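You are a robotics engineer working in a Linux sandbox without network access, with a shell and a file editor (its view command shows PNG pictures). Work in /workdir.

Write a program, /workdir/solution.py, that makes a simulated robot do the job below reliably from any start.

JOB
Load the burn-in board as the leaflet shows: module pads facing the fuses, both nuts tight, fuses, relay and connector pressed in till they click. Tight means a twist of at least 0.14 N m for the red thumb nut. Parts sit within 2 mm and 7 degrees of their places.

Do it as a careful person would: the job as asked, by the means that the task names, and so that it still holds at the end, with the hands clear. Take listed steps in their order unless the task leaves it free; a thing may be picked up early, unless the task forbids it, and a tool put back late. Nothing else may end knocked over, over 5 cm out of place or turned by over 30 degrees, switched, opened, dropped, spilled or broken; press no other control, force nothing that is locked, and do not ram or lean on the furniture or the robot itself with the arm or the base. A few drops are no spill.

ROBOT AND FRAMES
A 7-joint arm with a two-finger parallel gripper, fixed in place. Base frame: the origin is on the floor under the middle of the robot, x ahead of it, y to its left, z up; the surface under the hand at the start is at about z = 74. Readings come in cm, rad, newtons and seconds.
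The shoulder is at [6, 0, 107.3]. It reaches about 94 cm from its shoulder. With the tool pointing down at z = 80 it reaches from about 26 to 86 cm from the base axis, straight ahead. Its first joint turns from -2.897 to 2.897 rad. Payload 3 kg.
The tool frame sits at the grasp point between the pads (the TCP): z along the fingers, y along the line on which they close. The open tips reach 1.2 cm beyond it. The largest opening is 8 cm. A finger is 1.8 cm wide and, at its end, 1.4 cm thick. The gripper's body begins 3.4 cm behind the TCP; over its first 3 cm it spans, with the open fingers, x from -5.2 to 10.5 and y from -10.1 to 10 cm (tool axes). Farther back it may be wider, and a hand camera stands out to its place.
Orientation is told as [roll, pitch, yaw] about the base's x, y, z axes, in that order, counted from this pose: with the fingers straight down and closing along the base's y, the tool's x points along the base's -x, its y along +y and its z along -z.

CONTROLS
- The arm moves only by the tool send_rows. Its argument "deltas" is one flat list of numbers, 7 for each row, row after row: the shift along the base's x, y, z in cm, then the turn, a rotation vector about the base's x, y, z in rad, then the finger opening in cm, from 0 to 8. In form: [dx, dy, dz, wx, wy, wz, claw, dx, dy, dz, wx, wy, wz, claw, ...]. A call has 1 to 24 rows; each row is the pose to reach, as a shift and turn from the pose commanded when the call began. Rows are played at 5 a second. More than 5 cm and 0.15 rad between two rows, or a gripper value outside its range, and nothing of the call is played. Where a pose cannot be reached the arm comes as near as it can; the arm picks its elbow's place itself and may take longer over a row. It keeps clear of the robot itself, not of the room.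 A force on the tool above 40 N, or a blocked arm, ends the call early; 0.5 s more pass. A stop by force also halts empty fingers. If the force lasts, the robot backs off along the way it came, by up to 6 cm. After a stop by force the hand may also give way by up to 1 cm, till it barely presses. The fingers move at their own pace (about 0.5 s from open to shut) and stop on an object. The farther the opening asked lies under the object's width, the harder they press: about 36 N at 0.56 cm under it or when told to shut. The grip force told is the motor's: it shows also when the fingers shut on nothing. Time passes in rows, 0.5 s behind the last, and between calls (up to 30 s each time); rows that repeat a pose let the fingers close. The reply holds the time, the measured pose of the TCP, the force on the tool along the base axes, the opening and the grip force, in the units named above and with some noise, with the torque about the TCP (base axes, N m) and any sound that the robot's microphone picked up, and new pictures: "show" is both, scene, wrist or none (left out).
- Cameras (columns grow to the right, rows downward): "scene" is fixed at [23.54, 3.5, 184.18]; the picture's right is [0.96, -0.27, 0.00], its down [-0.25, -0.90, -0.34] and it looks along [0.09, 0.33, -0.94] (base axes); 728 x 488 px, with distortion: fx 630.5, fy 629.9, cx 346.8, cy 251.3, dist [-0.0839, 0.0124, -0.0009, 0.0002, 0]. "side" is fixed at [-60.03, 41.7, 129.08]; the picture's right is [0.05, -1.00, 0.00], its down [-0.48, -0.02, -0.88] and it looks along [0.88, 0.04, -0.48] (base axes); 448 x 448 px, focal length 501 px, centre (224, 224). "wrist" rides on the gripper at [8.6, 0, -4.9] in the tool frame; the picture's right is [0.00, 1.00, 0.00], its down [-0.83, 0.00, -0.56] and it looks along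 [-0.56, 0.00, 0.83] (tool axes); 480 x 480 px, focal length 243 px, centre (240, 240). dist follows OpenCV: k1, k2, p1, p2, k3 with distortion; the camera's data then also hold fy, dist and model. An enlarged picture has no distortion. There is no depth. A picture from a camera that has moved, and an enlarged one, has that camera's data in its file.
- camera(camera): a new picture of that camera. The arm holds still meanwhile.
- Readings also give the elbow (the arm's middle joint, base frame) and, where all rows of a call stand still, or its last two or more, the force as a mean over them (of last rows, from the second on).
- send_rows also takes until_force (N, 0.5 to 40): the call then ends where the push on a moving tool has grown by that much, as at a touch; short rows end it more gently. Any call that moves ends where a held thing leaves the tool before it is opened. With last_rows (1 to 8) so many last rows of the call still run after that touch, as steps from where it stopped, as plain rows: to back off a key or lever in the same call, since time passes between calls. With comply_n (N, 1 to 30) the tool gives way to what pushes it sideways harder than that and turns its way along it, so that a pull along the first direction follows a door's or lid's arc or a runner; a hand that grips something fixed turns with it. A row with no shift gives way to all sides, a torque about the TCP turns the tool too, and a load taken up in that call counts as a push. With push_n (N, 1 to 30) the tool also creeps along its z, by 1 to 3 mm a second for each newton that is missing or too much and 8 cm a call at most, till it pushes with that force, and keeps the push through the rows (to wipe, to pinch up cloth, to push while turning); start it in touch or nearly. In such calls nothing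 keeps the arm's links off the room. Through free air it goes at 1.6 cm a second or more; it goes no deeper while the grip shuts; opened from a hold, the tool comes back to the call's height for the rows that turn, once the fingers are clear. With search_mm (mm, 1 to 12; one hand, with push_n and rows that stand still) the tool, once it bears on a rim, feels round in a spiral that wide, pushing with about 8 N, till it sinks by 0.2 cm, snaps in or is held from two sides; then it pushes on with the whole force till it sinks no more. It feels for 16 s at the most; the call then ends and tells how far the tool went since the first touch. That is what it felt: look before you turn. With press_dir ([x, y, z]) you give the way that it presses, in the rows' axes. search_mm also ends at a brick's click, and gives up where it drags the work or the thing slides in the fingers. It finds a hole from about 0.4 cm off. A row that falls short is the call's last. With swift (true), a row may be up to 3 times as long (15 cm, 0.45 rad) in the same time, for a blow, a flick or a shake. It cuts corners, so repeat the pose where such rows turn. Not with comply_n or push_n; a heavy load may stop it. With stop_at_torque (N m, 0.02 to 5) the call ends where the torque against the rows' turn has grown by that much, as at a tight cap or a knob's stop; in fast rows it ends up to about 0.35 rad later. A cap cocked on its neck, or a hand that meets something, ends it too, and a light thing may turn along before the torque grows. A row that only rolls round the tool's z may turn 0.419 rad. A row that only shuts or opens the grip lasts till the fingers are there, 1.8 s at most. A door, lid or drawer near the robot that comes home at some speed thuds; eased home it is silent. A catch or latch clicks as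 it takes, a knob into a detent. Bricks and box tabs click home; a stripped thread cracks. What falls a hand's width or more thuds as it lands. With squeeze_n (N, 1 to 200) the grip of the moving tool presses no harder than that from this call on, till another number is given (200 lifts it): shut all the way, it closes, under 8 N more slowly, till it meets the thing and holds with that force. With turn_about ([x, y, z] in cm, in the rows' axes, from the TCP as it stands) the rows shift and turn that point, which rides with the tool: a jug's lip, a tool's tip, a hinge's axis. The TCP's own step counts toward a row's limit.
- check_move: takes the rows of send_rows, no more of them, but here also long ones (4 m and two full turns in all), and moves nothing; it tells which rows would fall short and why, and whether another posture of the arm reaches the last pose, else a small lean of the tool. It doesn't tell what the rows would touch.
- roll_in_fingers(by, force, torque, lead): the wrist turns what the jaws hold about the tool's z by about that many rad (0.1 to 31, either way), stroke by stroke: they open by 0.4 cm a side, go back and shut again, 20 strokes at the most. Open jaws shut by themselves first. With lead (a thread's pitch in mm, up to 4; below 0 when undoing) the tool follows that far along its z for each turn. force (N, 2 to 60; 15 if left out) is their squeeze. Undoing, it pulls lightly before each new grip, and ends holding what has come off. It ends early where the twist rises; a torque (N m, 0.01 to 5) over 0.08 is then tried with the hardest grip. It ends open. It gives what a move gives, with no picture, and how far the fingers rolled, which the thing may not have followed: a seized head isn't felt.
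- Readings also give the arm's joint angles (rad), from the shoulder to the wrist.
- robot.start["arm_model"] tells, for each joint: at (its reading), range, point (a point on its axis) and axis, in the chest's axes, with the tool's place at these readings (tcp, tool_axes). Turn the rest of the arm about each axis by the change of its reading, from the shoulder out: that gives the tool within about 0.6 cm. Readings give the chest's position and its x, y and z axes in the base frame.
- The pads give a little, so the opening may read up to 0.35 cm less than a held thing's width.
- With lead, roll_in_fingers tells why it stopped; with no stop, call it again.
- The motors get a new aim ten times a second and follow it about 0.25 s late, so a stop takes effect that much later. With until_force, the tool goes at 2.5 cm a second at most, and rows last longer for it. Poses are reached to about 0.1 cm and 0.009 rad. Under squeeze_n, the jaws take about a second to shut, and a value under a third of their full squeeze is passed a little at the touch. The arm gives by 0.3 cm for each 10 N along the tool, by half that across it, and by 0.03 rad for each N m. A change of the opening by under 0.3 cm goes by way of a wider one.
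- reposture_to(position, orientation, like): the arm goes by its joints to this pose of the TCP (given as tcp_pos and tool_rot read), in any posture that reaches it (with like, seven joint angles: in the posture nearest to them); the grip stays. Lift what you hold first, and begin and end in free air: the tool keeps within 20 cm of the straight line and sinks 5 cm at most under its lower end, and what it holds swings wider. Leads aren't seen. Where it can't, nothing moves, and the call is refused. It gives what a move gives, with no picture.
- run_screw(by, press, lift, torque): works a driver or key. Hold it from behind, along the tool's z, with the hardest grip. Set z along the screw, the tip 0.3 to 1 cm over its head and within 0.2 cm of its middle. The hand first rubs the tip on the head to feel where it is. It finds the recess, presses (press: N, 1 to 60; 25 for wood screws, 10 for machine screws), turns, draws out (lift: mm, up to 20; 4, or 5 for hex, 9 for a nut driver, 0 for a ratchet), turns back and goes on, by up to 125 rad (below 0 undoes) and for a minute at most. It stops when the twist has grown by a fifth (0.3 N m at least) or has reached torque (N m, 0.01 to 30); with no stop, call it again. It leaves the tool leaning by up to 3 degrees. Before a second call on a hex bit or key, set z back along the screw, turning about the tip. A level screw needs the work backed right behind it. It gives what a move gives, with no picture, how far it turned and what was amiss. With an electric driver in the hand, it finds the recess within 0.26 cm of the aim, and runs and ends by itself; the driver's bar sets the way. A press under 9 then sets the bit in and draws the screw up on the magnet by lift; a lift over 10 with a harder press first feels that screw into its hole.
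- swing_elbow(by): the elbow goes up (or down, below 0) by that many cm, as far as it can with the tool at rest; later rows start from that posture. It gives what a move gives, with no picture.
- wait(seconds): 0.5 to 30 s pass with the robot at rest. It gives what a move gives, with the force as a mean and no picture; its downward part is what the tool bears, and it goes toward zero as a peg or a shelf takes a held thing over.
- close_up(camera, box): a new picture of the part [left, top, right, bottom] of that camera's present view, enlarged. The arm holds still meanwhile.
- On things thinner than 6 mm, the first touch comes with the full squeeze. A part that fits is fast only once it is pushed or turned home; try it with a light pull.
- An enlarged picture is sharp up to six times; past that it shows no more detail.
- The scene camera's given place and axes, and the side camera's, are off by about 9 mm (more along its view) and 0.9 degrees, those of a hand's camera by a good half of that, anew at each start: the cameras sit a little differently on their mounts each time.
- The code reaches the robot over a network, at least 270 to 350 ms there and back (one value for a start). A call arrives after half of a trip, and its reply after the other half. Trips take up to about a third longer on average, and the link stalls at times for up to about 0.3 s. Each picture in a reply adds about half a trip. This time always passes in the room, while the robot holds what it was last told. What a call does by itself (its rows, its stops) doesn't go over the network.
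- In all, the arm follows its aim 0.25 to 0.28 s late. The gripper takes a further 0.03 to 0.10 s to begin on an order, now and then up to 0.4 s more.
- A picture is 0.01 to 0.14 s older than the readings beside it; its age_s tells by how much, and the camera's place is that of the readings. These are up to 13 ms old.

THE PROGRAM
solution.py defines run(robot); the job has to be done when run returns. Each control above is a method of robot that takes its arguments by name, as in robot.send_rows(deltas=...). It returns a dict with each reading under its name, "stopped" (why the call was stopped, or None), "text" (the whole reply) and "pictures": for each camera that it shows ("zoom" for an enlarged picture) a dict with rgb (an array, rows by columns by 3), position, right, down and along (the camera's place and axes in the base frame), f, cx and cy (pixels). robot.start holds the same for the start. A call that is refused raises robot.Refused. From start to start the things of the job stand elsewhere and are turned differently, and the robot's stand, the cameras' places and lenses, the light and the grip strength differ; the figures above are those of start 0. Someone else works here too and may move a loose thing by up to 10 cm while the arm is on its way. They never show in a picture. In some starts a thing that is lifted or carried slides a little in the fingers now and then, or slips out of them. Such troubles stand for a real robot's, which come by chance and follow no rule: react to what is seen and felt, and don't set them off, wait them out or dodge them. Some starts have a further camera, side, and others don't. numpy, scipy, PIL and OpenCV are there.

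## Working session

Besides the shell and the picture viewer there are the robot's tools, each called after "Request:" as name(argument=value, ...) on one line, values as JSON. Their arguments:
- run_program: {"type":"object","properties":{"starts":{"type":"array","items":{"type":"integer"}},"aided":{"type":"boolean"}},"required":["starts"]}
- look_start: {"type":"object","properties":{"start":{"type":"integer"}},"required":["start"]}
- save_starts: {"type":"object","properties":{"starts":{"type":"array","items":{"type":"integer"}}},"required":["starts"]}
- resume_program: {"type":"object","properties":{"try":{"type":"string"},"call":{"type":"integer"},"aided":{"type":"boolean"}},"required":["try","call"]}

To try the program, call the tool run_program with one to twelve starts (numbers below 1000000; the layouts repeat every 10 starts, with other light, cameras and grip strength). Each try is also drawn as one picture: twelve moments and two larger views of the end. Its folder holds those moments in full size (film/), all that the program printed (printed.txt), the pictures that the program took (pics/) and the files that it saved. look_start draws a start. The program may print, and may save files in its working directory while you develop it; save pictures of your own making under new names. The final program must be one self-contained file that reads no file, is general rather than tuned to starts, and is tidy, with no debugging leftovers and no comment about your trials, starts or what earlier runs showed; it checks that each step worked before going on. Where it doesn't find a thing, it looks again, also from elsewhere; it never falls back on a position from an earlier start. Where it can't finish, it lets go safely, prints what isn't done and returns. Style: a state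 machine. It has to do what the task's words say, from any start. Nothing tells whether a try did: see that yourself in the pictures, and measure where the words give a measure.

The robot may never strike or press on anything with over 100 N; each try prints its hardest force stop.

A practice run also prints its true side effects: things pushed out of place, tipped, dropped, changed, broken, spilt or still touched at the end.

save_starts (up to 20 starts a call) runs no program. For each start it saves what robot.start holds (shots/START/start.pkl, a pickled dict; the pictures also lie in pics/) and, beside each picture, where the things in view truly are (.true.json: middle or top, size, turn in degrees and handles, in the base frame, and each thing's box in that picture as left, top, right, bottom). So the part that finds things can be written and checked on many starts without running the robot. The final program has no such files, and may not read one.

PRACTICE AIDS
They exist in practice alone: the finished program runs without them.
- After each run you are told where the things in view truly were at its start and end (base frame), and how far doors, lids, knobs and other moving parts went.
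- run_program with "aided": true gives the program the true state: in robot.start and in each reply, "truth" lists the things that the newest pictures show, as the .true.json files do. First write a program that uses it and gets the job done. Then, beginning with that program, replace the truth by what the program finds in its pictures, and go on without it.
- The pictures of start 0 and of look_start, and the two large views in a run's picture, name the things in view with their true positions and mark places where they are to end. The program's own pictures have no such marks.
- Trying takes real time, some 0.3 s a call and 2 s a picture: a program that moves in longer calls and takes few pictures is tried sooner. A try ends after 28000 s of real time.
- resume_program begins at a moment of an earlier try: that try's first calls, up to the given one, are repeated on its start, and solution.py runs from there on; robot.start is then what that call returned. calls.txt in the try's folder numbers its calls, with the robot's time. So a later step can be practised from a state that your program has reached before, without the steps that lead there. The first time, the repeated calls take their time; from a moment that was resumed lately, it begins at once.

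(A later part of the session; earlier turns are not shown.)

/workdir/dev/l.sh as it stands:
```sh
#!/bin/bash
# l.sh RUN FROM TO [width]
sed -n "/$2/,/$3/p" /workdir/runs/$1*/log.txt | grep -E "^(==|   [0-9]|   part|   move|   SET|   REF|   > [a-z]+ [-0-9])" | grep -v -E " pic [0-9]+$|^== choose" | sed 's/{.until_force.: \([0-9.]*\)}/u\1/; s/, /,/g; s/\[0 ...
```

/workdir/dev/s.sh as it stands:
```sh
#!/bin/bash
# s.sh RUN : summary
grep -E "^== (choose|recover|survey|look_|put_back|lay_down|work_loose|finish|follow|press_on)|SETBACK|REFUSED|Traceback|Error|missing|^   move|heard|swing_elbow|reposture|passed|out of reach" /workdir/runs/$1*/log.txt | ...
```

```bash
cd /workdir; cat src/50_job.py
```

```text
# ----------------------------------------------------------------------------------------- job

# Stations for the hand camera: its place in the board's frame, and the hand's yaw, pitch and roll.
OVERVIEW = ((0, -13, 43), 0, 0.2, 0)
CALIBRATION = [((0, 0, 30), 0, 0.55, 0), ((-14, -3, 24), -1.4, 0, 0), ((-16, -14, 28), 0, 0, 0),
               ((0, -10, 26), 0, 0, -0.5), ((0, -9, 17), 0, 0, 0), ((0, -10, 26), 0, 0, 0.5),
               ((16, -14, 28), 0, 0, 0), ((14, -3, 24), 1.4, 0, 0)]
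# Where a part is to lie in the tool's frame for the first and for the second of its close-ups.
CLOSE_UPS = [[(7, 0, 11), (4, 7, 11), (4, -7, 11)], [(0, 0, 6), (0, 0, 10)]]
PLATE_WEIGHT = 2.2
# How far a held part is likely to be off, along and about the tool's axes: as a rule, and after a swing.
HELD_SPREAD = np.array([0.08, 0.08, 0.06, 0.005, 0.025, 0.005])
SWUNG_SPREAD = np.array([0.2, 0.06, 0.2, 0.005, 0.15, 0.005])
NUT_LEAD = 0.1 / (2 * np.pi)  # cm for each rad
NUT_GRIP, NUT_OPENING = 1.55, 3.0  # the TCP's height over a nut's foot, and the opening that clears the nut
STROKE_START = -3.4  # the last joint's angle before a stroke on a nut
QUICK_STROKE, SLOW_STROKE = (5.3, ROW_ROLL), (1.5, 0.07)  # the longest turn in one grip, and its turn a row
NUT_STEP = 0.025  # rad between two readings of the twist
WIGGLE = 0.33  # rad
PRESS_FORCES = (12, 22, 30)
LIGHT_PINCH, FULL_SQUEEZE = 3, 200
TRIES_A_STEP = 10


class Setback(Exception):
    """Something has not worked; the job goes on by freeing the hand and looking again."""


class Job:
    """The state machine: each state is a method that acts and returns the next state."""

    def __init__(self, robot):
        self.arm = Arm(robot)
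        self.world = self.planner = None
        self.done = {}  # the parts that are set in, by the slot's name
        self.slot = self.part = self.move = self.seat = None
        self.held = None  # the pose, in the tool's frame, of the part in the hand
        self.taken_at = self.taken_width = None  # the tool's pose and opening when it closed on that part
        self.onward = None  # the state that follows the pick
        self.tries = self.surveys = 0

    def run(self, state):
        while state:
            try:
                state = state()
            except (Setback, self.arm.robot.Refused, ArithmeticError, LookupError, ValueError, cv2.error) as setback:
                print(f"{self.slot.name if self.slot else 'setting up'}: {setback}")
                self.tries += 1
                state = None if state == self.finish else self.recover if self.tries < 2 * TRIES_A_STEP else self.finish

    # ---- getting about

    def replan(self, but=None):
        self.planner = Planner(self.arm.kinematics, self.world.terrain(but))

    @property
    def holding(self):
        return self.held is not None and self.arm.width > 0.6 * self.taken_width

    def check(self, stopped):
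        """Make sure that a move has run to its end, with the part still in the hand."""
        if self.held is not None and not self.holding:
            raise Setback("the part has slipped out of the fingers")
        if stopped:
            raise Setback(stopped)

    def travel(self, goal):
        """Take the tool through free air to a pose."""
        arm, joints = self.arm, self.planner.joints(goal)
        if joints is None:
            raise Setback("out of reach")
        cargo = () if self.held is None else self.held @ self.part.kind.points
        for _ in range(3):
            self.mend_posture()
            start, end = arm.waypoint(arm.aim, arm.joints), arm.waypoint(goal, joints)
            self.check(arm.through(self.planner.route(start, end, cargo)))
            if np.abs(arm.pose.step_to(goal) * (1, 1, 1, 15, 15, 15)).max() < 1.2:
                return
        raise Setback("the arm fell short")

    def mend_posture(self):
        """Bring the elbow back up once it has drifted to one side; by the joints only high over the table."""
        arm = self.arm
        if arm.joints[1] > 0.35 and abs(arm.joints[2]) > 0.6:
            self.check(arm.call("swing_elbow", by=20)["stopped"])
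        if abs(arm.joints[2]) > 0.9:
            self.check(arm.shift(max(10 - self.planner.headroom(arm.pose, 8), 0)))
            self.check(arm.reposture())

    def view_from(self, point, poses):
        pose = self.planner.vantage(point, poses)
        if pose is None:
            raise Setback("no place to look from")
        if self.held is None:
            self.arm.opening = 8.0
        self.travel(pose)

    def come_down(self, goal, height):
        """Line the open fingers up at a height over a pose, and lower them to it by feel."""
        arm, above = self.arm, goal.raised(height)
        self.check(arm.line(above, 1.0))
        arm.settle(above, 0.08)
        if not arm.shift(goal.pos[2] + 0.3 - arm.pose.pos[2], 0.5, until_force=4):
            arm.shift(goal.pos[2] - arm.pose.pos[2] - 0.05, 0.2, until_force=3)
        if arm.pose.pos[2] - goal.pos[2] > 0.25:
            raise Setback("the fingers came down on something")

    def go_to_station(self, eye, yaw, pitch, roll, subject=(0, 0, 0)):
        board = self.world.board
        rot = tool_rotation(heading(board.rot[:, 1]) + yaw) @ turn((roll, pitch, 0))
        self.view_from(board @ subject, [Pose(board @ eye - rot @ CAMERA.pos, rot)])

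    # ---- states: finding things

    def find_board(self):
        """Find the board roughly, in the scene picture or else by looking round from the hand."""
        score, board = spot_board(View(self.arm.robot.camera(camera="scene")["pictures"]["scene"]))
        guesses = [board] if score > 0.2 else []
        guesses += [flat_pose(6 + 50 * np.cos(azimuth), 50 * np.sin(azimuth), TABLE_GUESS + 8, azimuth - np.pi / 2)
                    for azimuth in (0, 0.8, -0.8, 1.6, -1.6)]
        for guess in guesses:
            self.world = World(guess)
            self.replan()
            self.go_to_station(*OVERVIEW)
            view = self.arm.look()
            score, board = spot_board(view)
            if score > 0.3:
                self.world = World(board)
                self.arm.gain = self.arm.gain * white_balance(view, board)
                return self.calibrate
        raise Setback("the board is not in sight")

    def calibrate(self):
        """Work out how the hand camera sits, from views of the board."""
        self.replan()
        views = []
        for station in CALIBRATION:
            self.go_to_station(*station)
            views.append(self.arm.look(self.world.board.pos, 16))
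        result = calibrate(views, self.world.board)
        if result is None:
            raise Setback("the camera could not be calibrated")
        self.arm.mount, self.world = result[0], World(result[1])
        return self.survey

    def survey(self):
        """Look over the whole table, each time from other places, and find all that is loose."""
        world, arm, round_ = self.world, self.arm, self.surveys
        self.surveys += 1
        self.replan()
        self.go_to_station(*OVERVIEW)
        views = [arm.look()]
        if not world.find_board(views[0]):
            raise Setback("the board is not where it was")
        if self.done:
            views.append(arm.look(world.board.pos, 15))
            world.drop_absent(views[-1])
            self.done = {name: part for name, part in self.done.items() if part in world.parts}
        for x in (-28, 28):
            aside = (0, 9, -9)[round_ % 3]
            self.go_to_station((x + aside, -7, 45 - abs(aside)), aside * 0.04, 0.25, 0, (x, 0, 0))
            views.append(arm.look())
            views += [arm.look(world.board @ (x + dx, y, -1), 18) for dx in (-14, 14) for y in (-12, 13)]
        if not world.find_fixtures(views):
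            raise Setback("a tray or the leaflet is not in sight")
        world.parts = [part for part in world.parts if part.installed]
        world.find_parts(views)
        world.find_clutter(views)
        return self.choose

    def look_nearby(self):
        """Look for a part round the place where it was last seen."""
        place = self.world.ground.floor(self.part.middle)
        if self.part in self.world.parts:
            self.world.parts.remove(self.part)
        self.replan()
        rot = tool_rotation(self.arm.kinematics.azimuth(place))
        self.view_from(place, [Pose(place - rot @ (0, 0, 28), rot)])
        self.world.find_parts([self.arm.look(), self.arm.look(place, 14)])
        return self.survey if self.world.missing(self.part.kind) else self.choose

    # ---- states: one part after the other

    def target(self):
        """The pose that the part is to have in its slot."""
        seat = self.world.board @ self.slot.pose
        if self.slot.kind is HOOD:
            module = self.done[self.slot.name.replace("hood", "module")]
            seat = Pose(np.r_[(module.pose @ (LENS, 0, 2))[:2], seat.pos[2]], seat.rot)
        return seat

    def plan(self, part, staging):
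        """The best move for a part into the slot, or else, if allowed, to a better place."""
        self.replan(but=part)
        kind, facing = part.kind, self.arm.aim.rot[:, 0]
        targets = [(self.target() @ same, 0) for same in kind.symmetries]
        move, self.onward = self.planner.plan(kind, kind.holds, part.pose, targets, facing, kind.max_lean), self.carry
        if not move and kind in FUSES.values():
            move, self.onward = self.planner.pinching(kind, part.pose, self.target()), self.swing_upright
        if not move and staging:
            move, self.onward = self.planner.staging(kind, part.pose, facing), self.lay_down
        return move

    def choose(self):
        """Take the leaflet's next step, and the part that is easiest to get for it."""
        slot = next((slot for slot in STEPS if slot.name not in self.done), None)
        self.part = self.seat = None
        if slot is not self.slot:
            self.slot, self.tries, self.arm.snapped = slot, 0, False
        if slot is None or self.tries >= TRIES_A_STEP:
            return self.finish
        if isinstance(slot, Twist):
            return self.reach_nut
        choices = []
        parts = self.world.loose(slot.kind)
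        for part in [part for part in parts if self.world.on_board(part) and part.troubles < 3] or parts:
            move = self.plan(part, staging=False)
            choices.append(((move.cost if move else 10) + 3 * part.troubles, len(choices), part, move))
            if choices[-1][0] < 0.5:
                break
        if not choices:
            self.tries += 1
            return self.survey
        self.part, self.move = min(choices)[2:]
        return self.inspect

    def inspect(self):
        """Place the part exactly from two close-ups, and plan its move."""
        part, arm = self.part, self.arm
        yaw = lean_and_yaw((part.pose @ self.move.grasp).rot)[1] if self.move else arm.kinematics.azimuth(part.middle)
        rot, radius = tool_rotation(yaw), part.kind.shape.radius
        self.replan()
        views = []
        for offsets in CLOSE_UPS:
            self.view_from(part.middle, [Pose(part.middle - rot @ (offset + EZ * (radius - 1.5)), rot) for offset in offsets])
            views.append(arm.look(part.middle, radius + 2))
        if not self.world.locate(part, views):
            self.world.refuted.append(part)
            raise Setback("the part is not where it was seen")
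        self.move = self.plan(part, staging=True)
        if not self.move:
            raise Setback("no room to take the part")
        self.seat = None if self.onward == self.lay_down else self.world.board.inv @ self.move.target
        return self.pick

    def pick(self):
        """Come down round the part, close on it and lift it."""
        arm, part, hold = self.arm, self.part, self.move.hold
        goal = part.pose @ self.move.grasp
        height = (part.pose @ part.kind.points)[:, 2].max() + 0.8 - (goal @ finger_points(hold.width))[:, 2].min()
        self.replan()
        arm.opening = hold.width + PLAY
        self.travel(goal.raised(height + 1.5))
        self.come_down(goal, height)
        self.replan(but=part)
        self.close_on_part()
        self.check(arm.shift(2.0, 0.7))
        return self.work_loose if self.overloaded() else self.onward

    def close_on_part(self):
        """Shut the fingers, which draws the part to their middle."""
        arm, hold = self.arm, self.move.hold
        arm.grip(0)
        if not -hold.give < arm.width - hold.width < 0.25:
            raise Setback(f"the fingers closed to {arm.width:.2f} cm, not on the part")
        self.taken_at, self.taken_width = arm.pose, arm.width
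        held = arm.pose.inv @ self.part.pose
        held = held.swung(align(held.rot @ hold.axis, EY * np.sign(held.rot[1] @ hold.axis)), held @ hold.centre)
        self.held = held.shifted(-EY * (held @ hold.centre)[1])

    def overloaded(self):
        """Whether more than the part hangs on the fingers."""
        arm, weight = self.arm, EZ * PLATE_WEIGHT * (self.part.kind is PLATE)
        if np.linalg.norm(arm.force + weight) < 1.4:
            return False
        arm.call("wait", seconds=0.5)
        return np.linalg.norm(arm.force + weight) > 1.2

    def work_loose(self):
        """Free a part that has caught on its tray: wiggle it, push it down, and lift it off to lay it in the open."""
        arm, part = self.arm, self.part
        wiggle = WIGGLE if part.kind.round else WIGGLE / 10
        arm.line(self.taken_at, 0.5, until_force=8)
        for attempt in range(9):
            if attempt % 3:
                arm.bear_down(18)
                arm.bear_down(1)
            else:
                for way in (1, 1, -1, -1, -1, -1, 1, 1):
                    arm.line(arm.aim.nudged(FREE[5] * way * wiggle), push_n=5, press_dir=DOWNWARD)
            self.check(arm.shift(0.7, 0.3))
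            if not self.overloaded():
                self.check(arm.shift(2.0, 0.7))
                self.move = self.move._replace(target=part.kind.resting(part.pose.rot, self.planner.spots()[0]))
                return self.lay_down
            arm.shift(-1, 0.3, until_force=6)
        self.let_go()
        raise Setback("the part is caught on something")

    def lay_down(self):
        """Lay the part down at a better place."""
        self.travel((self.move.target @ self.held.inv).raised(2.5))
        self.set_down(self.move.target @ self.held.inv)
        self.tries += 0.5
        return self.choose

    def look_in_hand(self, guesses=None, spread=HELD_SPREAD):
        """See how the part sits in the fingers, where it may have slid down; gives the picture."""
        arm, part = self.arm, self.part
        down = unit(EZ - arm.pose.rot[2])
        guesses = guesses or [self.held.shifted(down * slide) for slide in (0, 0.3, 0.6, 0.9)]
        view = arm.look(arm.pose @ self.held @ part.kind.shape.middle, max(part.kind.shape.radius + 1, 5.5))
        part.pose = view.tool @ self.held
        if not self.world.locate_in_hand(part, view, [view.tool @ guess for guess in guesses], spread):
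            raise Setback("the part does not sit well in the fingers")
        self.held = view.tool.inv @ part.pose
        return view

    def set_down(self, goal):
        """Lower the held part till it touches, about at a pose of the tool, and let it go."""
        arm = self.arm
        if not arm.line(arm.aim.nudged(arm.pose.step_to(goal.raised(0.5))), 0.5, until_force=3):
            arm.settle(goal.raised(0.5), 0.15)
            arm.shift(-1.5, 0.1, until_force=2)
        self.let_go()

    def let_go(self):
        arm = self.arm
        self.part.pose, self.held = arm.pose @ self.held, None
        arm.grip(self.move.hold.width + PLAY)
        self.check(arm.play([arm.aim.raised(height) for height in (0.4, 0.9, 1.5, 3, 5.5)]))

    def swing_upright(self):
        """Hook the fuse's blade under the plate's edge, and draw it round that till it points down."""
        arm, world = self.arm, self.world
        rot = tool_rotation(heading(world.board.rot[:, 1]))

        def station(y, z):
            return Pose(world.board @ (PLATE_EDGE + (0, y, z)) - rot @ (self.held @ PIVOT), rot)

        self.travel(station(*SWING[0]).raised(1.5))
        if not world.track_board(self.look_in_hand()):
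            raise Setback("the board is not where it was")
        arm.play([arm.aim.nudged(arm.pose.step_to(station(*SWING[0])))], squeeze_n=LIGHT_PINCH)
        for y, z in SWING[1:]:
            self.check(arm.line(station(y, z), 0.3, until_force=8))
        arm.play([arm.aim] * 2, squeeze_n=FULL_SQUEEZE)
        self.held = self.held.swung(align(self.held.rot[:, 2], -EZ), self.held @ PIVOT).shifted(SWING_SLIP)
        self.check(arm.line(station(-3, 1.8)))
        self.look_in_hand([self.held.swung(turn(EY * lag * DEG), self.held @ PIVOT).shifted(EZ * slide)
                           for lag in range(-45, 16, 10) for slide in (0, 0.2)], SWUNG_SPREAD)
        if angle_between(self.held.rot[:, 2], -EZ) > 26 * DEG:
            raise Setback("the fuse has not come upright")
        return self.carry

    def carry(self):
        """Bring the part over its slot, and see how it sits in the hand and where the board is."""
        self.travel(self.seated.raised(self.slot.depth + 3))
        self.check(self.arm.shift(-1.5, 0.5, until_force=5))
        if self.world.track_board(self.look_in_hand()):
            return self.insert
        self.tries += 1
        return self.follow_board if self.tries < TRIES_A_STEP else self.put_back

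    def follow_board(self):
        """Find the board again, with or without a part in the hand."""
        self.replan(but=self.part)
        self.go_to_station(*OVERVIEW)
        if not self.world.find_board(self.arm.look()):
            raise Setback("the board is not in sight")
        self.replan(but=self.part)
        return self.choose if self.held is None else self.carry

    @property
    def seated(self):
        """The tool's pose with the held part in its slot."""
        return self.world.board @ self.seat @ self.held.inv

    @property
    def entered(self):
        return self.arm.snapped or self.arm.pose.pos[2] - self.seated.pos[2] < self.slot.entered

    def insert(self):
        """Lower the part into its slot, feeling for the mouth if it does not go straight in."""
        arm, slot, seated = self.arm, self.slot, self.seated
        mouth = seated.raised(slot.depth + 0.3)
        self.check(arm.line(arm.aim.nudged(arm.pose.step_to(mouth)), 0.5, until_force=5))
        arm.settle(mouth, 0.08 if slot.kind.round else 0.05, tries=3)
        arm.shift(seated.pos[2] - 0.2 - arm.pose.pos[2], 0.2, until_force=5)
        self.check(None)
        # A straight push comes first, since feeling about would cock a part that is in the mouth already.
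        for options in ({}, {"search_mm": 4}):
            if not self.entered:
                arm.bear_down(9, **options)
        if not self.entered:
            raise Setback("the part does not go in")
        if slot.kind is NUT:
            return self.start_nut
        if slot.clicks:
            return self.press
        self.let_go()
        return self.verify

    def start_nut(self):
        """Leave the nut standing on its stud, with the open fingers round it."""
        arm, nut = self.arm, self.part
        nut.pose, self.held = arm.pose @ self.held, None
        arm.grip(NUT_OPENING)
        self.check(arm.line(Pose(nut.pose.pos + EZ * NUT_GRIP, tool_rotation(lean_and_yaw(arm.aim.rot)[1])), 0.5))
        self.look_at_nut(nut)
        if self.gap(nut) > 0.85:
            raise Setback("the nut has not gone onto its stud")
        return self.accept

    def look_at_nut(self, nut):
        """See how far a nut stands over the plate, looking from the front of the board."""
        arm, world = self.arm, self.world
        yaw = nearest_turn(heading(world.board.rot[:, 1]), arm.kinematics.azimuth(nut.middle))
        swing = yaw - arm.waypoint(arm.aim, arm.joints).yaw
        if abs(swing) > 0.6 or arm.opening < NUT_OPENING:
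            self.check(arm.roll(swing, NUT_OPENING))
        view = arm.look(nut.middle, 5.5)
        world.track_board(view)
        seat = min((world.board @ (x, y, PLATE_TOP) for x, y in STUDS), key=lambda seat: np.linalg.norm(seat - nut.middle))
        start = Pose(np.r_[seat[:2], max(nut.pose.pos[2], seat[2])], world.board.rot)
        pose, share = world.fit_on_axis(nut, view, start)
        print("gap", round(pose.pos[2] - seat[2], 3), share)
        if share < 0.3:
            raise Setback("the nut is not seen on its stud")
        nut.pose = Pose(np.r_[seat[:2], pose.pos[2]], start.rot)

    def reach_nut(self):
        """Put the open fingers round a nut on its stud, unless they are there."""
        arm, nut = self.arm, self.done[self.slot.nut]
        if np.linalg.norm(arm.pose.pos - nut.pose.pos - EZ * NUT_GRIP) > 0.5:
            rot = tool_rotation(heading(self.world.board.rot[:, 1]))
            arm.opening = NUT_OPENING
            self.replan()
            self.travel(Pose(nut.pose.pos + EZ * (NUT_GRIP + 2.5), rot))
            self.look_at_nut(nut)
            self.come_down(Pose(nut.pose.pos + EZ * NUT_GRIP, rot), 1.5)
        return self.run_down

    def stroke(self, nut, angle, pace, torque):
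        """Take a new grip on a nut and turn it; tells whether the twist has risen to the torque."""
        arm = self.arm
        self.check(arm.roll(min(arm.joints[6] - STROKE_START, angle + 0.3), NUT_OPENING))
        astray = nut.pose.pos + EZ * (NUT_GRIP - NUT_LEAD * angle) - arm.pose.pos
        stopped = arm.roll(-angle, 0, shift=0.7 * astray, pace=pace, stop_at_torque=torque)
        if stopped and "torque" in stopped:
            return True
        self.check(stopped)
        nut.pose = nut.pose.raised(-NUT_LEAD * angle)
        return False

    def gap(self, nut):
        return (self.world.board.inv @ nut.pose.pos)[2] - PLATE_TOP

    def run_down(self):
        """Spin the nut down its stud, by as many turns as it stands over the plate."""
        nut, (longest, pace), bears = self.done[self.slot.nut], QUICK_STROKE, False
        for _ in range(4):
            if self.gap(nut) < (0.2 if bears else 0.06):
                return self.tighten if self.slot.torque else self.leave_nut
            angle = self.gap(nut) / NUT_LEAD
            strokes = int(np.ceil(angle / longest))
            bears = any(self.stroke(nut, angle / strokes, pace, 0.12) for _ in range(strokes))
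            self.look_at_nut(nut)
        raise Setback("the nut does not run down")

    def tighten(self):
        """Turn the nut on, slowly, till the twist has risen to the step's torque and stays there."""
        nut, torque = self.done[self.slot.nut], self.slot.torque
        if not any(self.stroke(nut, *SLOW_STROKE, torque) and self.draw_up(torque) for _ in range(10)):
            raise Setback("the nut does not come tight")
        self.look_at_nut(nut)
        if self.gap(nut) > 0.2:
            raise Setback("the nut has stuck over the plate")
        return self.leave_nut

    def draw_up(self, torque):
        """Turn a gripped nut by small steps; tells whether the twist, read at rest, reaches the torque."""
        for _ in range(15):
            self.check(self.arm.play([self.arm.aim.nudged(-NUT_STEP * FREE[5])]))
            if self.arm.reading["ft_torque"][2] >= torque:
                return True
        return False

    def leave_nut(self):
        self.arm.opening = NUT_OPENING
        self.check(self.arm.play([self.arm.aim.raised(height) for height in (0, 1.2, 3.5)]))
        self.done[self.slot.name] = self.done[self.slot.nut]
        return self.choose

    def press_till_snap(self, home):
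        """Push down, harder and harder, till the part is heard to snap in or the tool sinks past a pose."""
        arm = self.arm
        for force in PRESS_FORCES:
            if not arm.snapped and arm.pose.pos[2] > home.pos[2] - 0.2:
                arm.bear_down(force)
        arm.bear_down(1)

    def press(self):
        """Press the held part home."""
        self.press_till_snap(self.seated)
        self.let_go()
        return self.verify if self.arm.snapped else self.look_at_slot

    def press_on_top(self):
        """Press a part that stands in its holder home with the shut fingers, which cannot cock it."""
        arm, seat = self.arm, self.world.board @ self.seat
        top = (seat @ self.part.kind.points)[:, 2].max()
        touch = Pose(np.r_[seat.pos[:2], top + TIP], tool_rotation(heading(self.world.board.rot[:, 1])))
        arm.grip(0)
        self.check(arm.line(touch.raised(1.5), 1.5))
        arm.settle(touch.raised(1.5), 0.08)
        arm.shift(-1.7, 0.3, until_force=5)
        self.press_till_snap(touch)
        self.check(arm.shift(5, 1.5))
        arm.grip(NUT_OPENING)
        return self.verify

    def verify(self):
        """See that the part sits in its slot; one that has not been heard to snap in has to sit right down."""
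        world, part = self.world, self.part
        view = self.arm.look(part.middle, max(part.kind.shape.radius + 1, 5.5))
        world.track_board(view)
        seat = world.board @ self.seat
        part.pose, share = fit([view], part.kind.shape, seat, SLIDING, others=world.things(but=part))
        part.snap = f"{(seat.step_to(part.pose)[:3] @ world.board.rot).round(2)}"
        part.share = share
        leeway = 0.25 if not self.slot.clicks else 0.5 if self.arm.snapped else 0.07
        if share < 0.35 or part.kind.difference(seat, part.pose)[0] > leeway:
            raise Setback("the part does not sit in its place")
        return self.accept

    def accept(self):
        self.world.install(self.part)
        self.done[self.slot.name] = self.part
        return self.choose

    # ---- states: clearing up

    def recover(self):
        """Draw the hand up, put back what it still holds, and look again."""
        arm = self.arm
        arm.play([arm.aim], squeeze_n=FULL_SQUEEZE)
        if self.holding and self.tries < TRIES_A_STEP + 3 and not arm.shift(2.5, 0.3, until_force=6):
            return self.put_back
        self.free_hand()
        if self.slot is None:
            return self.survey if self.surveys else self.find_board
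        if self.part is None:
            return self.follow_board
        self.part.troubles += 1
        if self.seat and np.linalg.norm(self.part.pose.pos - self.world.board @ self.seat.pos) < 6:
            return self.look_at_slot
        return self.look_nearby if self.part.troubles % 3 else self.survey

    def look_at_slot(self):
        """See whether a part that has left the fingers over its slot has gone into it."""
        world, part, slot = self.world, self.part, self.slot
        seat, rot = world.board @ self.seat, tool_rotation(heading(world.board.rot[:, 1]))
        self.replan()
        self.view_from(seat.pos, [Pose(seat.pos + EZ * (part.kind.shape.radius / 2 + 8), rot)])
        view = self.arm.look(seat @ part.kind.shape.middle, max(part.kind.shape.radius + 1, 5.5))
        world.track_board(view)
        seat = world.board @ self.seat
        pose, share = world.fit_on_axis(part, view, seat.raised(slot.entered / 2))
        offset = pose.pos - seat.pos
        if share < 0.4 or np.linalg.norm(offset[:2]) > 0.2 or not -0.15 < offset[2] < slot.entered or part.troubles > 4:
            self.seat = None
            return self.look_nearby
        part.pose = pose
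        if slot.kind is NUT:
            return self.accept
        return self.press_on_top if slot.clicks else self.verify

    def free_hand(self):
        arm = self.arm
        if self.held is not None:
            self.part.pose, self.held = arm.pose @ self.held, None
        if arm.opening < arm.width + 0.1 and arm.width > 0.2:
            arm.grip(arm.width + PLAY)
        arm.shift(4, 0.8, until_force=10)

    def put_back(self):
        """Put the part back where it was taken from."""
        self.travel(self.taken_at.raised(3))
        self.set_down(self.taken_at)
        self.part.troubles += 1
        return self.look_nearby

    def finish(self):
        """Tell what is not done, and draw the hand away."""
        for slot in STEPS:
            if slot.name not in self.done:
                print(f"not done: {slot.name}")
        if self.holding:
            self.arm.shift(-15, 0.5, until_force=4)
        self.free_hand()


def run(robot):
    job = Job(robot)
    job.run(job.find_board)
```

```bash
cd /workdir; cat src/40_arm.py src/45_plan.py
```

```text
# ----------------------------------------------------------------------------------------- arm

TOOL_DOWN, DOWNWARD = np.diag([-1.0, 1.0, -1.0]), [0, 0, -1]
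CAMERA = Pose((8.6, 0, -4.96), np.array([(0, 1, 0), (-0.8268, 0, -0.5625), (-0.5625, 0, 0.8268)]).T)
CAMERA_FOCAL, CAMERA_SIZE = 242.6, 480
ROW_SHIFT, ROW_TURN, ROW_ROLL, ROWS_A_CALL = 4.5, 0.14, 0.41, 20
TWIST_MIDDLE = 0.785  # the middle of the last joint's range, as a yaw counted from the arm's own heading


def tool_rotation(yaw, lean=(0, 0, 0)):
    return turn(lean) @ turn(EZ * yaw) @ TOOL_DOWN


def lean_and_yaw(rot):
    lean = align(-EZ, rot[:, 2])
    return turn_vector(lean), heading((lean.T @ rot @ TOOL_DOWN)[:, 0])


def nearest_turn(angle, near):
    return near + (angle - near + np.pi) % (2 * np.pi) - np.pi


class Waypoint(namedtuple("Waypoint", "pos lean yaw")):
    """A tool pose whose yaw keeps count of whole turns, so that the last joint stays in its range."""

    def at_least(self, z):
        return self._replace(pos=np.r_[self.pos[:2], max(self.pos[2], z)])


def rows_through(waypoints):
    """Poses a row apart along straight lines between waypoints, with a pause at each."""
    poses = []
    for start, end in zip(waypoints, waypoints[1:]):
        shift, lean, yaw = (b - a for a, b in zip(start, end))
        count = int(np.ceil(max(np.linalg.norm(shift) / ROW_SHIFT, (np.linalg.norm(lean) + abs(yaw)) / ROW_TURN) - 1e-3))
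        poses += [Pose(start.pos + shift * t, tool_rotation(start.yaw + yaw * t, start.lean + lean * t))
                  for t in np.minimum(np.arange(1, count + 2) / max(count, 1), 1)] if count else []
    return poses


class Kinematics:
    """The arm's joints, to tell beforehand whether and how a pose can be reached."""

    def __init__(self, start):
        model = start["arm_model"]
        chest = Pose(start["chest position"], np.array(start["chest axes"]).T)
        self.zero, self.limits = np.array(model["at"]), np.array(model["range"])
        self.points, self.axes = chest @ model["point"], unit(np.array(model["axis"]) @ chest.rot.T)
        self.tool = chest @ Pose(model["tcp"], np.array(model["tool_axes"]).T)
        self.shoulder = self.points[0]

    def forward(self, joints):
        """The tool's pose, and a point on and the direction of each joint's axis."""
        moved, points, axes = Pose(), [], []
        for angle, point, axis in zip(joints - self.zero, self.points, self.axes):
            points.append(moved @ point)
            axes.append(moved.rot @ axis)
            rot = turn(axis * angle)
            moved = moved @ Pose(point - rot @ point, rot)
        return moved @ self.tool, np.array(points), np.array(axes)

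    def azimuth(self, point):
        return heading(point - self.shoulder)

    def distance(self, point):
        return float(np.linalg.norm((point - self.shoulder)[:2]))

    def solve(self, pose):
        """Joint angles for a pose, clear of the limits and in the arm's usual posture; or None."""
        azimuth = self.azimuth(pose.pos - 20 * pose.rot[:, 2])
        twist = nearest_turn(lean_and_yaw(pose.rot)[1] - azimuth, TWIST_MIDDLE)
        low, high = self.limits[:, 0] + 0.1, self.limits[:, 1] - 0.1
        low[[2, 4]], high[[2, 4]] = (-0.6, -1.4), (0.6, 1.4)
        joints = np.clip([azimuth, 0.5, 0, 2.0, 0, 0.6, -twist], low, high)
        weight = np.array([1, 1, 1, 30, 30, 30])
        for _ in range(25):
            tool, points, axes = self.forward(joints)
            error = tool.step_to(pose) * weight
            if np.linalg.norm(error) < 0.05:
                return joints
            ease = np.array([1, 1, 0.3, 1, 1, 1, 1]) * np.where((joints <= low) | (joints >= high), 0.05, 1)
            slopes = np.c_[np.cross(axes, tool.pos - points), axes].T * weight[:, None] * ease
            step = ease * (slopes.T @ np.linalg.solve(slopes @ slopes.T + 2 * np.eye(6), error))
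            joints = np.clip(joints + step / max(1, np.abs(step).max() / 0.4), low, high)
        return None


class Arm:
    """Moves and pictures, in absolute poses."""

    def __init__(self, robot):
        self.robot = robot
        self.reading = robot.start
        self.kinematics = Kinematics(robot.start)
        self.mount, self.gain = Pose(), 1.0
        self.bias, self.biases = np.zeros(3), []
        self.aim = self.pose
        self.opening = min(self.width, 8.0)
        self.snapped = False  # whether a catch has been heard to take

    @property
    def pose(self):
        rot = Rotation.from_euler("xyz", self.reading["tool_rot"]).as_matrix()
        return Pose(self.reading["tcp_pos"] + self.bias, rot @ TOOL_DOWN)

    @property
    def joints(self):
        return np.array(self.reading["joint angles"])

    @property
    def width(self):
        return self.reading["width"]

    @property
    def force(self):
        return np.array(self.reading.get("mean force", self.reading["ft_force"]))

    def call(self, control, **arguments):
        """Run a control that leaves the tool at a place of its own choosing."""
        self.reading = getattr(self.robot, control)(**arguments)
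        self.aim = self.pose
        self.snapped |= any(sound in str(self.reading.get("heard")) for sound in ("snap", "click"))
        return self.reading

    def play(self, poses, **options):
        """Send poses as rows; gives the reason for a stop, or None."""
        while poses:
            rows, poses = poses[:ROWS_A_CALL], poses[ROWS_A_CALL:]
            deltas = [float(value) for pose in rows for value in (*self.aim.step_to(pose), self.opening)]
            stopped = self.call("send_rows", deltas=deltas, **options)["stopped"]
            if stopped and "left the tool" in stopped and self.opening > 0:
                # The part was let go on purpose, so the move goes on from the nearest row.
                gaps = [np.linalg.norm(self.aim.step_to(pose) * (1, 1, 1, 30, 30, 30)) for pose in rows]
                poses = rows[np.argmin(gaps):] + poses
            elif stopped:
                return stopped
            elif "push_n" not in options:
                self.aim = rows[-1]
        return None

    def line(self, goal, pace=ROW_SHIFT, **options):
        """Go straight from the commanded pose to a goal, by `pace` cm a row."""
        step = self.aim.step_to(goal)
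        count = int(max(np.linalg.norm(step[:3]) / pace, np.linalg.norm(step[3:]) / ROW_TURN)) + 1
        return self.play([self.aim.nudged(step * row / count) for row in range(1, count + 1)], **options)

    def shift(self, height, pace=ROW_SHIFT, **options):
        return self.line(self.aim.raised(height), pace, **options)

    def through(self, waypoints):
        """Go through free air by way of waypoints."""
        stopped = self.play(rows_through(waypoints))
        lag = self.aim.step_to(self.pose)
        self.aim = self.aim.nudged(lag * (0.3 if np.linalg.norm(lag[:3]) < 1 else 1))
        return stopped

    def waypoint(self, pose, joints):
        """A pose as a waypoint, with the yaw on the turn that these joint angles give it."""
        lean, yaw = lean_and_yaw(pose.rot)
        return Waypoint(pose.pos, lean, nearest_turn(yaw, self.kinematics.azimuth(pose.pos) - joints[6]))

    def reposture(self):
        """Take the usual posture, if the arm finds a way to it; gives the reason for a stop, or None."""
        joints, reading = self.kinematics.solve(self.pose), self.reading
        if joints is not None:
            with suppress(self.robot.Refused):
                return self.call("reposture_to", position=list(reading["tcp_pos"]), orientation=list(reading["tool_rot"]),
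                                 like=joints.tolist())["stopped"]
        return None

    def settle(self, goal, tolerance, tries=4):
        """Work off the joints' stiction until the tool stands over the goal."""
        for _ in range(tries):
            error = self.pose.step_to(goal)
            twisted = np.linalg.norm(error[3:]) > 0.009
            if np.linalg.norm(error[:2]) < tolerance and abs(error[2]) < 3 * tolerance and not twisted:
                break
            self.play([self.aim.nudged(error * np.repeat([0.7, 0.7 * twisted], 3))])

    def roll(self, angle, opening, shift=None, pace=ROW_ROLL, **options):
        """Shift, set the fingers and then turn the tool about the vertical; gives the reason for a stop, or None."""
        rows = [] if shift is None else [(*shift, 0, 0, 0, self.opening)]
        shift = np.zeros(3) if shift is None else shift
        rows += [(*shift, 0, 0, yaw, opening) for yaw in np.linspace(0, angle, int(abs(angle) / pace) + 2)]
        start, self.opening = self.aim, opening
        if not self.call("send_rows", deltas=[float(value) for row in rows for value in row], **options)["stopped"]:
            self.aim = start.nudged(np.array(rows[-1][:6]))
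        return self.reading["stopped"]

    def grip(self, opening, **options):
        self.opening = float(np.clip(opening, 0, 8))
        return self.play([self.aim], **options)

    def bear_down(self, force, **options):
        """Push straight down with a force for a while."""
        return self.play([self.aim] * 5, push_n=force, press_dir=DOWNWARD, **options)

    def look(self, point=None, half=None):
        """A picture from the hand, enlarged to show `half` cm to each side of a point."""
        if point is None:
            picture = self.robot.camera(camera="wrist")["pictures"]["wrist"]
        else:
            local = (self.pose @ CAMERA @ self.mount).inv @ point
            scale = CAMERA_FOCAL / max(local[2], 3.0)
            size = np.clip(half * scale, CAMERA_SIZE / 12, CAMERA_SIZE / 2)
            middle = np.clip(CAMERA_SIZE / 2 + local[:2] * scale, size, CAMERA_SIZE - size)
            corners = [float(value) for value in (*(middle - size), *(middle + size))]
            picture = self.robot.close_up(camera="wrist", box=corners)["pictures"]["zoom"]
        view = View(picture, self.mount, self.gain)
        view.tool = view.told @ CAMERA.inv
        view.blockers = [(fingers(self.width), view.tool)]
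        # The tool's reading is a little off from the camera's, by which all things are placed.
        self.biases.append(view.tool.pos - self.reading["tcp_pos"])
        self.bias = np.median(self.biases, axis=0)
        return view


# ------------------------------------------------------------------------------------ planning

PLAY = 0.7  # how much wider than a part the fingers open
MAX_LEAN = 62 * DEG
STAGING_MIDDLE, STAGING_HALF = (0, -3), (48, 14)  # the part of the table to lay things down on
HAND = np.concatenate([
    Shape(box("", 0, 0, 4.0, 20.4, -5.0, -3.4), box("", 0, 0, 6.4, 20.6, -10, -5.0), box("", -4.4, 0, 2.4, 7, -8.4, -4.5),
          box("", 6, 0, 7, 3, -10, -8), rod("", 0, 0, 10, -26, -10)).surface(1.0),
    CAMERA @ Shape(box("", 0, 0.58, 2.5, 2.75, -3.6, -0.9)).surface(0.7)])
WRIST = unit(Shape(box("", 0, 0, 2, 2, -1, 1)).surface(0.5)) * 7

# Ways to bear on a hold: the room kept round the fingers, their shift along the tool's x, and a cost.
STANCES = [(margin, shift, extra + 0.6 * abs(shift))
           for margin, extra in ((0.35, 0), (0.15, 1)) for shift in (0, 0.3, -0.3, 0.6, -0.6, 0.9, -0.9)]

# The tool's pose in the part's frame, what it bears on, and where the part is to go.
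Move = namedtuple("Move", "grasp hold target cost")


@lru_cache(maxsize=None)
def finger_points(*widths):
    return np.concatenate([fingers(width).surface(0.3) for width in widths])


@lru_cache(maxsize=32)
def approaches(holds):
    """All the pairs of a hold and a tool orientation, in the part's frame, that closes on it."""
    pairs = [(hold, turn(hold.axis * angle) @ np.c_[hold.across, closing, np.cross(hold.across, closing)])
             for hold in holds for closing in (hold.axis, -hold.axis) for angle in np.arange(0, 360, 3) * DEG]
    return [hold for hold, _ in pairs], np.array([rot for _, rot in pairs])


def weakness(hold, grasp):
    """A cost for the pads bearing on too little of the part."""
    cover = hold.cover(grasp)
    if hold.strip:
        return np.inf if cover < 0.55 else 0
    return np.inf if cover * hold.area < 0.08 else max(0.35 / (cover * hold.area) - 0.5, 0)


class Planner:
    """Chooses grasps, viewpoints and routes that the arm reaches and that touch nothing."""

    def __init__(self, kinematics, terrain):
        self.kinematics, self.terrain = kinematics, terrain
        self.solved = {}

    def joints(self, tool):
        """The joint angles that reach a tool pose with the wrist clear of everything, or None."""
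        key = (*np.round(tool.pos / 1.5), *np.round(tool.rot[:, 1:].ravel() * 30))
        if key not in self.solved:
            joints = self.kinematics.solve(tool)
            if joints is not None and self.terrain.intrusion(WRIST + self.kinematics.forward(joints)[1][4], 2) > 0:
                joints = None
            self.solved[key] = joints
        return self.solved[key]

    def reaches(self, tool):
        """Whether the arm can come straight down to a pose."""
        return all(self.joints(tool.raised(height)) is not None for height in (0, 4.5, 9))

    def headroom(self, tool, margin, cargo=()):
        """How far the hand, at any opening, and what it carries stay over the things below."""
        points = np.concatenate([HAND, finger_points(0, 3, 6, 8)[::3], np.reshape(cargo, (-1, 3))])
        return -self.terrain.intrusion(tool @ points, margin)

    def vantage(self, point, poses):
        """The first of some poses that is free and in reach, swung about a point as far as needed."""
        axis = unit(np.cross(point - self.kinematics.shoulder, EZ)) * np.sign(self.kinematics.distance(point) - 45)
        for yaw in (0, 0.7, -0.7, 1.5, -1.5, 2.3, -2.3, np.pi):
            for lean in (0, 10, 20, 30, 42):
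                for pose in poses:
                    pose = pose.swung(turn(axis * lean * DEG) @ turn(EZ * yaw), point)
                    if self.headroom(pose, 0.8) > 1.5 and self.joints(pose) is not None:
                        return pose
        return None

    def backed_off(self, kind, hold, grasp, pose, margin):
        """A grasp drawn up along the pads till the hand is clear with the part at a pose."""
        tool = pose @ grasp
        lift = max(self.terrain.intrusion(tool @ finger_points(hold.width, hold.width + PLAY), margin) + kind.clearance,
                   self.terrain.intrusion(tool @ HAND, 0.8) + 0.4, 0)
        up = pose.rot[2] - grasp.rot[:, 1] * (pose.rot[2] @ grasp.rot[:, 1])
        return grasp.shifted(up * lift / (up @ up))

    def options(self, holds, pose, targets, facing, max_lean):
        """(cost, approach, target, stance) numbers for a move, cheapest first, before any check for room."""
        holds, rots = approaches(holds)
        ups = np.array([target.rot[2] for target, _ in targets])
        homeward = np.array([unit((self.kinematics.shoulder - target.pos) * (1, 1, 0)) @ target.rot for target, _ in targets])
        pick = np.arccos(np.clip(-rots[:, :, 2] @ pose.rot[2], -1, 1))[:, None]
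        place = np.arccos(np.clip(-rots[:, :, 2] @ ups.T, -1, 1))
        costs = (np.array([hold.cost for hold in holds]) + 0.15 * (1 - rots[:, :, 0] @ (facing @ pose.rot)))[:, None]
        costs = costs + pick + 1.3 * place + 0.1 * (1 - rots[:, :, 0] @ homeward.T) + [cost for _, cost in targets]
        costs[(pick > MAX_LEAN) | (place > max_lean)] = np.inf
        costs = costs[..., None] + [stance[2] for stance in STANCES]
        order = np.flatnonzero(np.isfinite(costs))
        order = order[np.argsort(costs.flat[order])]
        return zip(costs.flat[order], *np.unravel_index(order, costs.shape))

    def plan(self, kind, holds, pose, targets, facing, max_lean=MAX_LEAN, sway=0.0):
        """The best move of a part to one of some (pose, cost) targets, or None.

        `facing` is the direction in which the tool's x had best point at the pick.
        """
        options = self.options(holds, pose, targets, facing, max_lean)
        holds, rots = approaches(holds)
        best, picks = None, {}
        for cost, approach, number, stance in options:
            limit = best.cost - 0.05 if best else np.inf
            if cost >= limit:
                break
            hold, target = holds[approach], targets[number][0]
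            if (approach, stance) not in picks:
                picks[approach, stance] = self.pick(kind, hold, rots[approach], pose, *STANCES[stance][:2])
            grasp, weak = picks[approach, stance]
            if cost + weak >= limit:
                continue
            pointing = (target @ grasp).rot[:, 2]
            ease = np.clip(angle_between(pointing, -EZ) - 30 * DEG, 0, sway)
            if ease:
                target = kind.swayed(target, turn(unit(np.cross(pointing, -EZ)) * ease))
            grasp = self.backed_off(kind, hold, grasp, target, 0.15)
            cost += weakness(hold, grasp)
            if cost < limit and self.reaches(target @ grasp):
                if self.backed_off(kind, hold, grasp, pose, 0.15).step_to(grasp)[:3] @ pose.rot[2] > -0.02:
                    best = Move(grasp, hold, target, cost)
        return best

    def pick(self, kind, hold, rot, pose, margin, shift):
        """The deepest grasp from one direction on a part where it lies, and a cost for its weakness."""
        grasp = self.backed_off(kind, hold, Pose(hold.aim + rot @ (shift, 0, PAD / 2 - TIP), rot), pose, margin)
        weak = weakness(hold, grasp)
        return grasp, weak if weak < np.inf and self.reaches(pose @ grasp) else np.inf

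    def pinching(self, kind, pose, seat):
        """The move that takes a flat fuse by its top end, to be set in once it is swung upright; or None."""
        grasp = min((same @ PINCH for same in kind.symmetries), key=lambda grasp: (pose @ grasp).rot[2, 2])
        tool, hold = pose @ grasp, kind.holds[0]
        if angle_between(tool.rot[:, 2], -EZ) > 0.2 or not self.reaches(tool):
            return None
        if np.linalg.norm(self.backed_off(kind, hold, grasp, pose, 0.2).pos - grasp.pos) > 0.08:
            return None
        swung = align(grasp.rot[:, 2], -EZ) @ grasp.rot
        return Move(grasp, hold, min((seat @ same for same in kind.symmetries),
                                     key=lambda target: target.rot @ swung[:, 0] @ seat.rot[:, 1]), 0)

    def spots(self):
        """A few places on the table, roomy and in easy reach, to lay a part down on."""
        table, step = self.terrain.table, 5
        room = cv2.distanceTransform(np.uint8(self.terrain.heights < 0.05), cv2.DIST_L2, 3)[::step, ::step]
        flat = np.moveaxis(np.indices(room.shape), 0, -1) * step * Terrain.CELL + Terrain.CORNER
        points = table @ np.dstack([flat, np.zeros(room.shape)])
        reach = np.linalg.norm((points - self.kinematics.shoulder)[..., :2], axis=-1)
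        merit = np.minimum(room * Terrain.CELL, 5.5) - 0.08 * np.abs(reach - 50) - 0.01 * np.abs(flat[..., 0])
        merit[(np.abs(flat - STAGING_MIDDLE) > STAGING_HALF).any(-1) | (room * Terrain.CELL < 3)] = -np.inf
        spots = []
        while len(spots) < 3 and merit.max() > -np.inf:
            best = np.unravel_index(merit.argmax(), merit.shape)
            spots.append(points[best])
            merit[np.linalg.norm(flat - flat[best], axis=-1) < 12] = -np.inf
        return spots

    def staging(self, kind, pose, facing):
        """A move that rests a part as usual in the open, or else lays it so that this can follow."""
        table, spots = self.terrain.table, self.spots()
        holds = kind.holds + kind.spare_holds + (() if kind.round else kind.rough_holds(pose))
        for rest in kind.rests[:1] + sorted(kind.rests[1:], key=tilt):
            for spot in spots:
                # A lying part is best taken with its top away from the robot, and a fuse the other way round.
                top = unit((spot - self.kinematics.shoulder) * (1, 1, 0)) * (-1 if kind in FUSES.values() else 1)
                staged = [kind.resting(table.rot @ turn(EZ * yaw) @ rest, spot) for yaw in kind.yaws(rest, 30 * DEG)]
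                targets = [(place @ same, (1 - place.rot[:, 2] @ top) * (1 if kind in FUSES.values() else 3))
                           for place in staged for same in kind.symmetries]
                move = self.plan(kind, holds, pose, targets, facing, sway=kind.sway)
                if move:
                    return move
        return None

    def route(self, start, goal, cargo):
        """Waypoints between two: up as far as needed, across clear of the leaflet and the arm's base, and down."""
        table, shoulder, found = self.terrain.table, self.kinematics.shoulder, []
        middle = Waypoint(*((a + b) / 2 for a, b in zip(start, goal)))
        depth = (table.inv @ middle.pos)[1]
        least = min(40, np.linalg.norm(start.pos - goal.pos))
        for shift in {0, np.clip(depth + 2, 0, 12), np.clip(depth + 12, 0, 25)}:
            via = middle.pos - shift * table.rot[:, 1]
            via += unit((via - shoulder) * (1, 1, 0)) * max(least - self.kinematics.distance(via), 0)
            path = [start, goal] if np.allclose(via, middle.pos) else [start, middle._replace(pos=via), goal]
            needed = [(pose.pos[2], 1.2 - self.headroom(pose, 2, cargo)) for pose in rows_through(path)]
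            cruise = max((z + lift for z, lift in needed if lift > 0), default=0)
            path = [start, *(point.at_least(cruise) for point in path), goal]
            found.append((len(rows_through(path)), shift, path))
        return min(found)[2]
```

```bash
cd /workdir; cat dev/r.sh dev/c.sh; cat runs/035_start49/printed.txt | head -40; grep -n "closed to" runs/035_start49/log.txt; ls runs/035_start49 runs/035_start49/film
```

```text
#!/bin/bash
# r.sh RUN : result summary
cd /workdir; dev/s.sh $1 120 | grep -v "^== choose\|move carry cost 0\.[01]\|swing_elbow\|move swing\|== lay_down\|heard\|it sank"; echo snaps $(grep -c "snap'" runs/$1*/log.txt) searches $(grep -c "search_mm" runs/$1*/log.txt); dev/l.sh $1 "== tighten.*tightening" "== inspect.*purple" 120 | grep -E "^== tighten|r1 .*Tz 0\.[2-9]" | sed 's/.*Tz/Tz/' | tr '\n' ' '; echo; cd dev; python3 t48.py $1 | grep -v connector; grep -A3 "^== verify.*connector" ../runs/$1*/log.txt | grep part
#!/bin/bash
# c.sh RUN FROM TO [width]
sed -n "/$2/,/$3/p" /workdir/runs/$1*/log.txt | grep -v " pic [0-9]*$" | sed "s/{'push_n': \([0-9]*\), 'press_dir': \[[^]]*\]/P\1/; s/\[0.0, 0.0, 0.0\]//; s/, /,/g; s/stopped in row//; s/{'until_force': \([0-9]*\)}/u\1/; s/{'position.*'like'/like/; s/  */ /g" | cut -c1-${4:-160}
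hood 1: the fingers closed to 0.00 cm, not on the part
gap 0.63 0.8132530120481928
gap 0.028 0.8104575163398693
gap 0.472 0.6867469879518072
gap 0.033 0.6907894736842105
gap 0.037 0.8855421686746988
gap 0.034 0.9523809523809523
gap 0.037 0.803680981595092
gap 0.069 0.9764705882352941
gap 0.04 0.8121212121212121
gap 0.022 0.7916666666666666
real 2130 sim 1369.0 calls 713 pics 131 done 24
245:   SETBACK the fingers closed to 0.00 cm, not on the part
246:   > hood 1: the fingers closed to 0.00 cm, not on the part
runs/035_start49:
calls.txt
film
film.png
log.txt
pics
printed.txt
solution.py
states.pkl

runs/035_start49/film:
00_0s.png
01_34s.png
02_103s.png
03_151s.png
04_214s.png
05_303s.png
06_482s.png
07_659s.png
08_817s.png
09_956s.png
10_1181s.png
11_1369s.png
```

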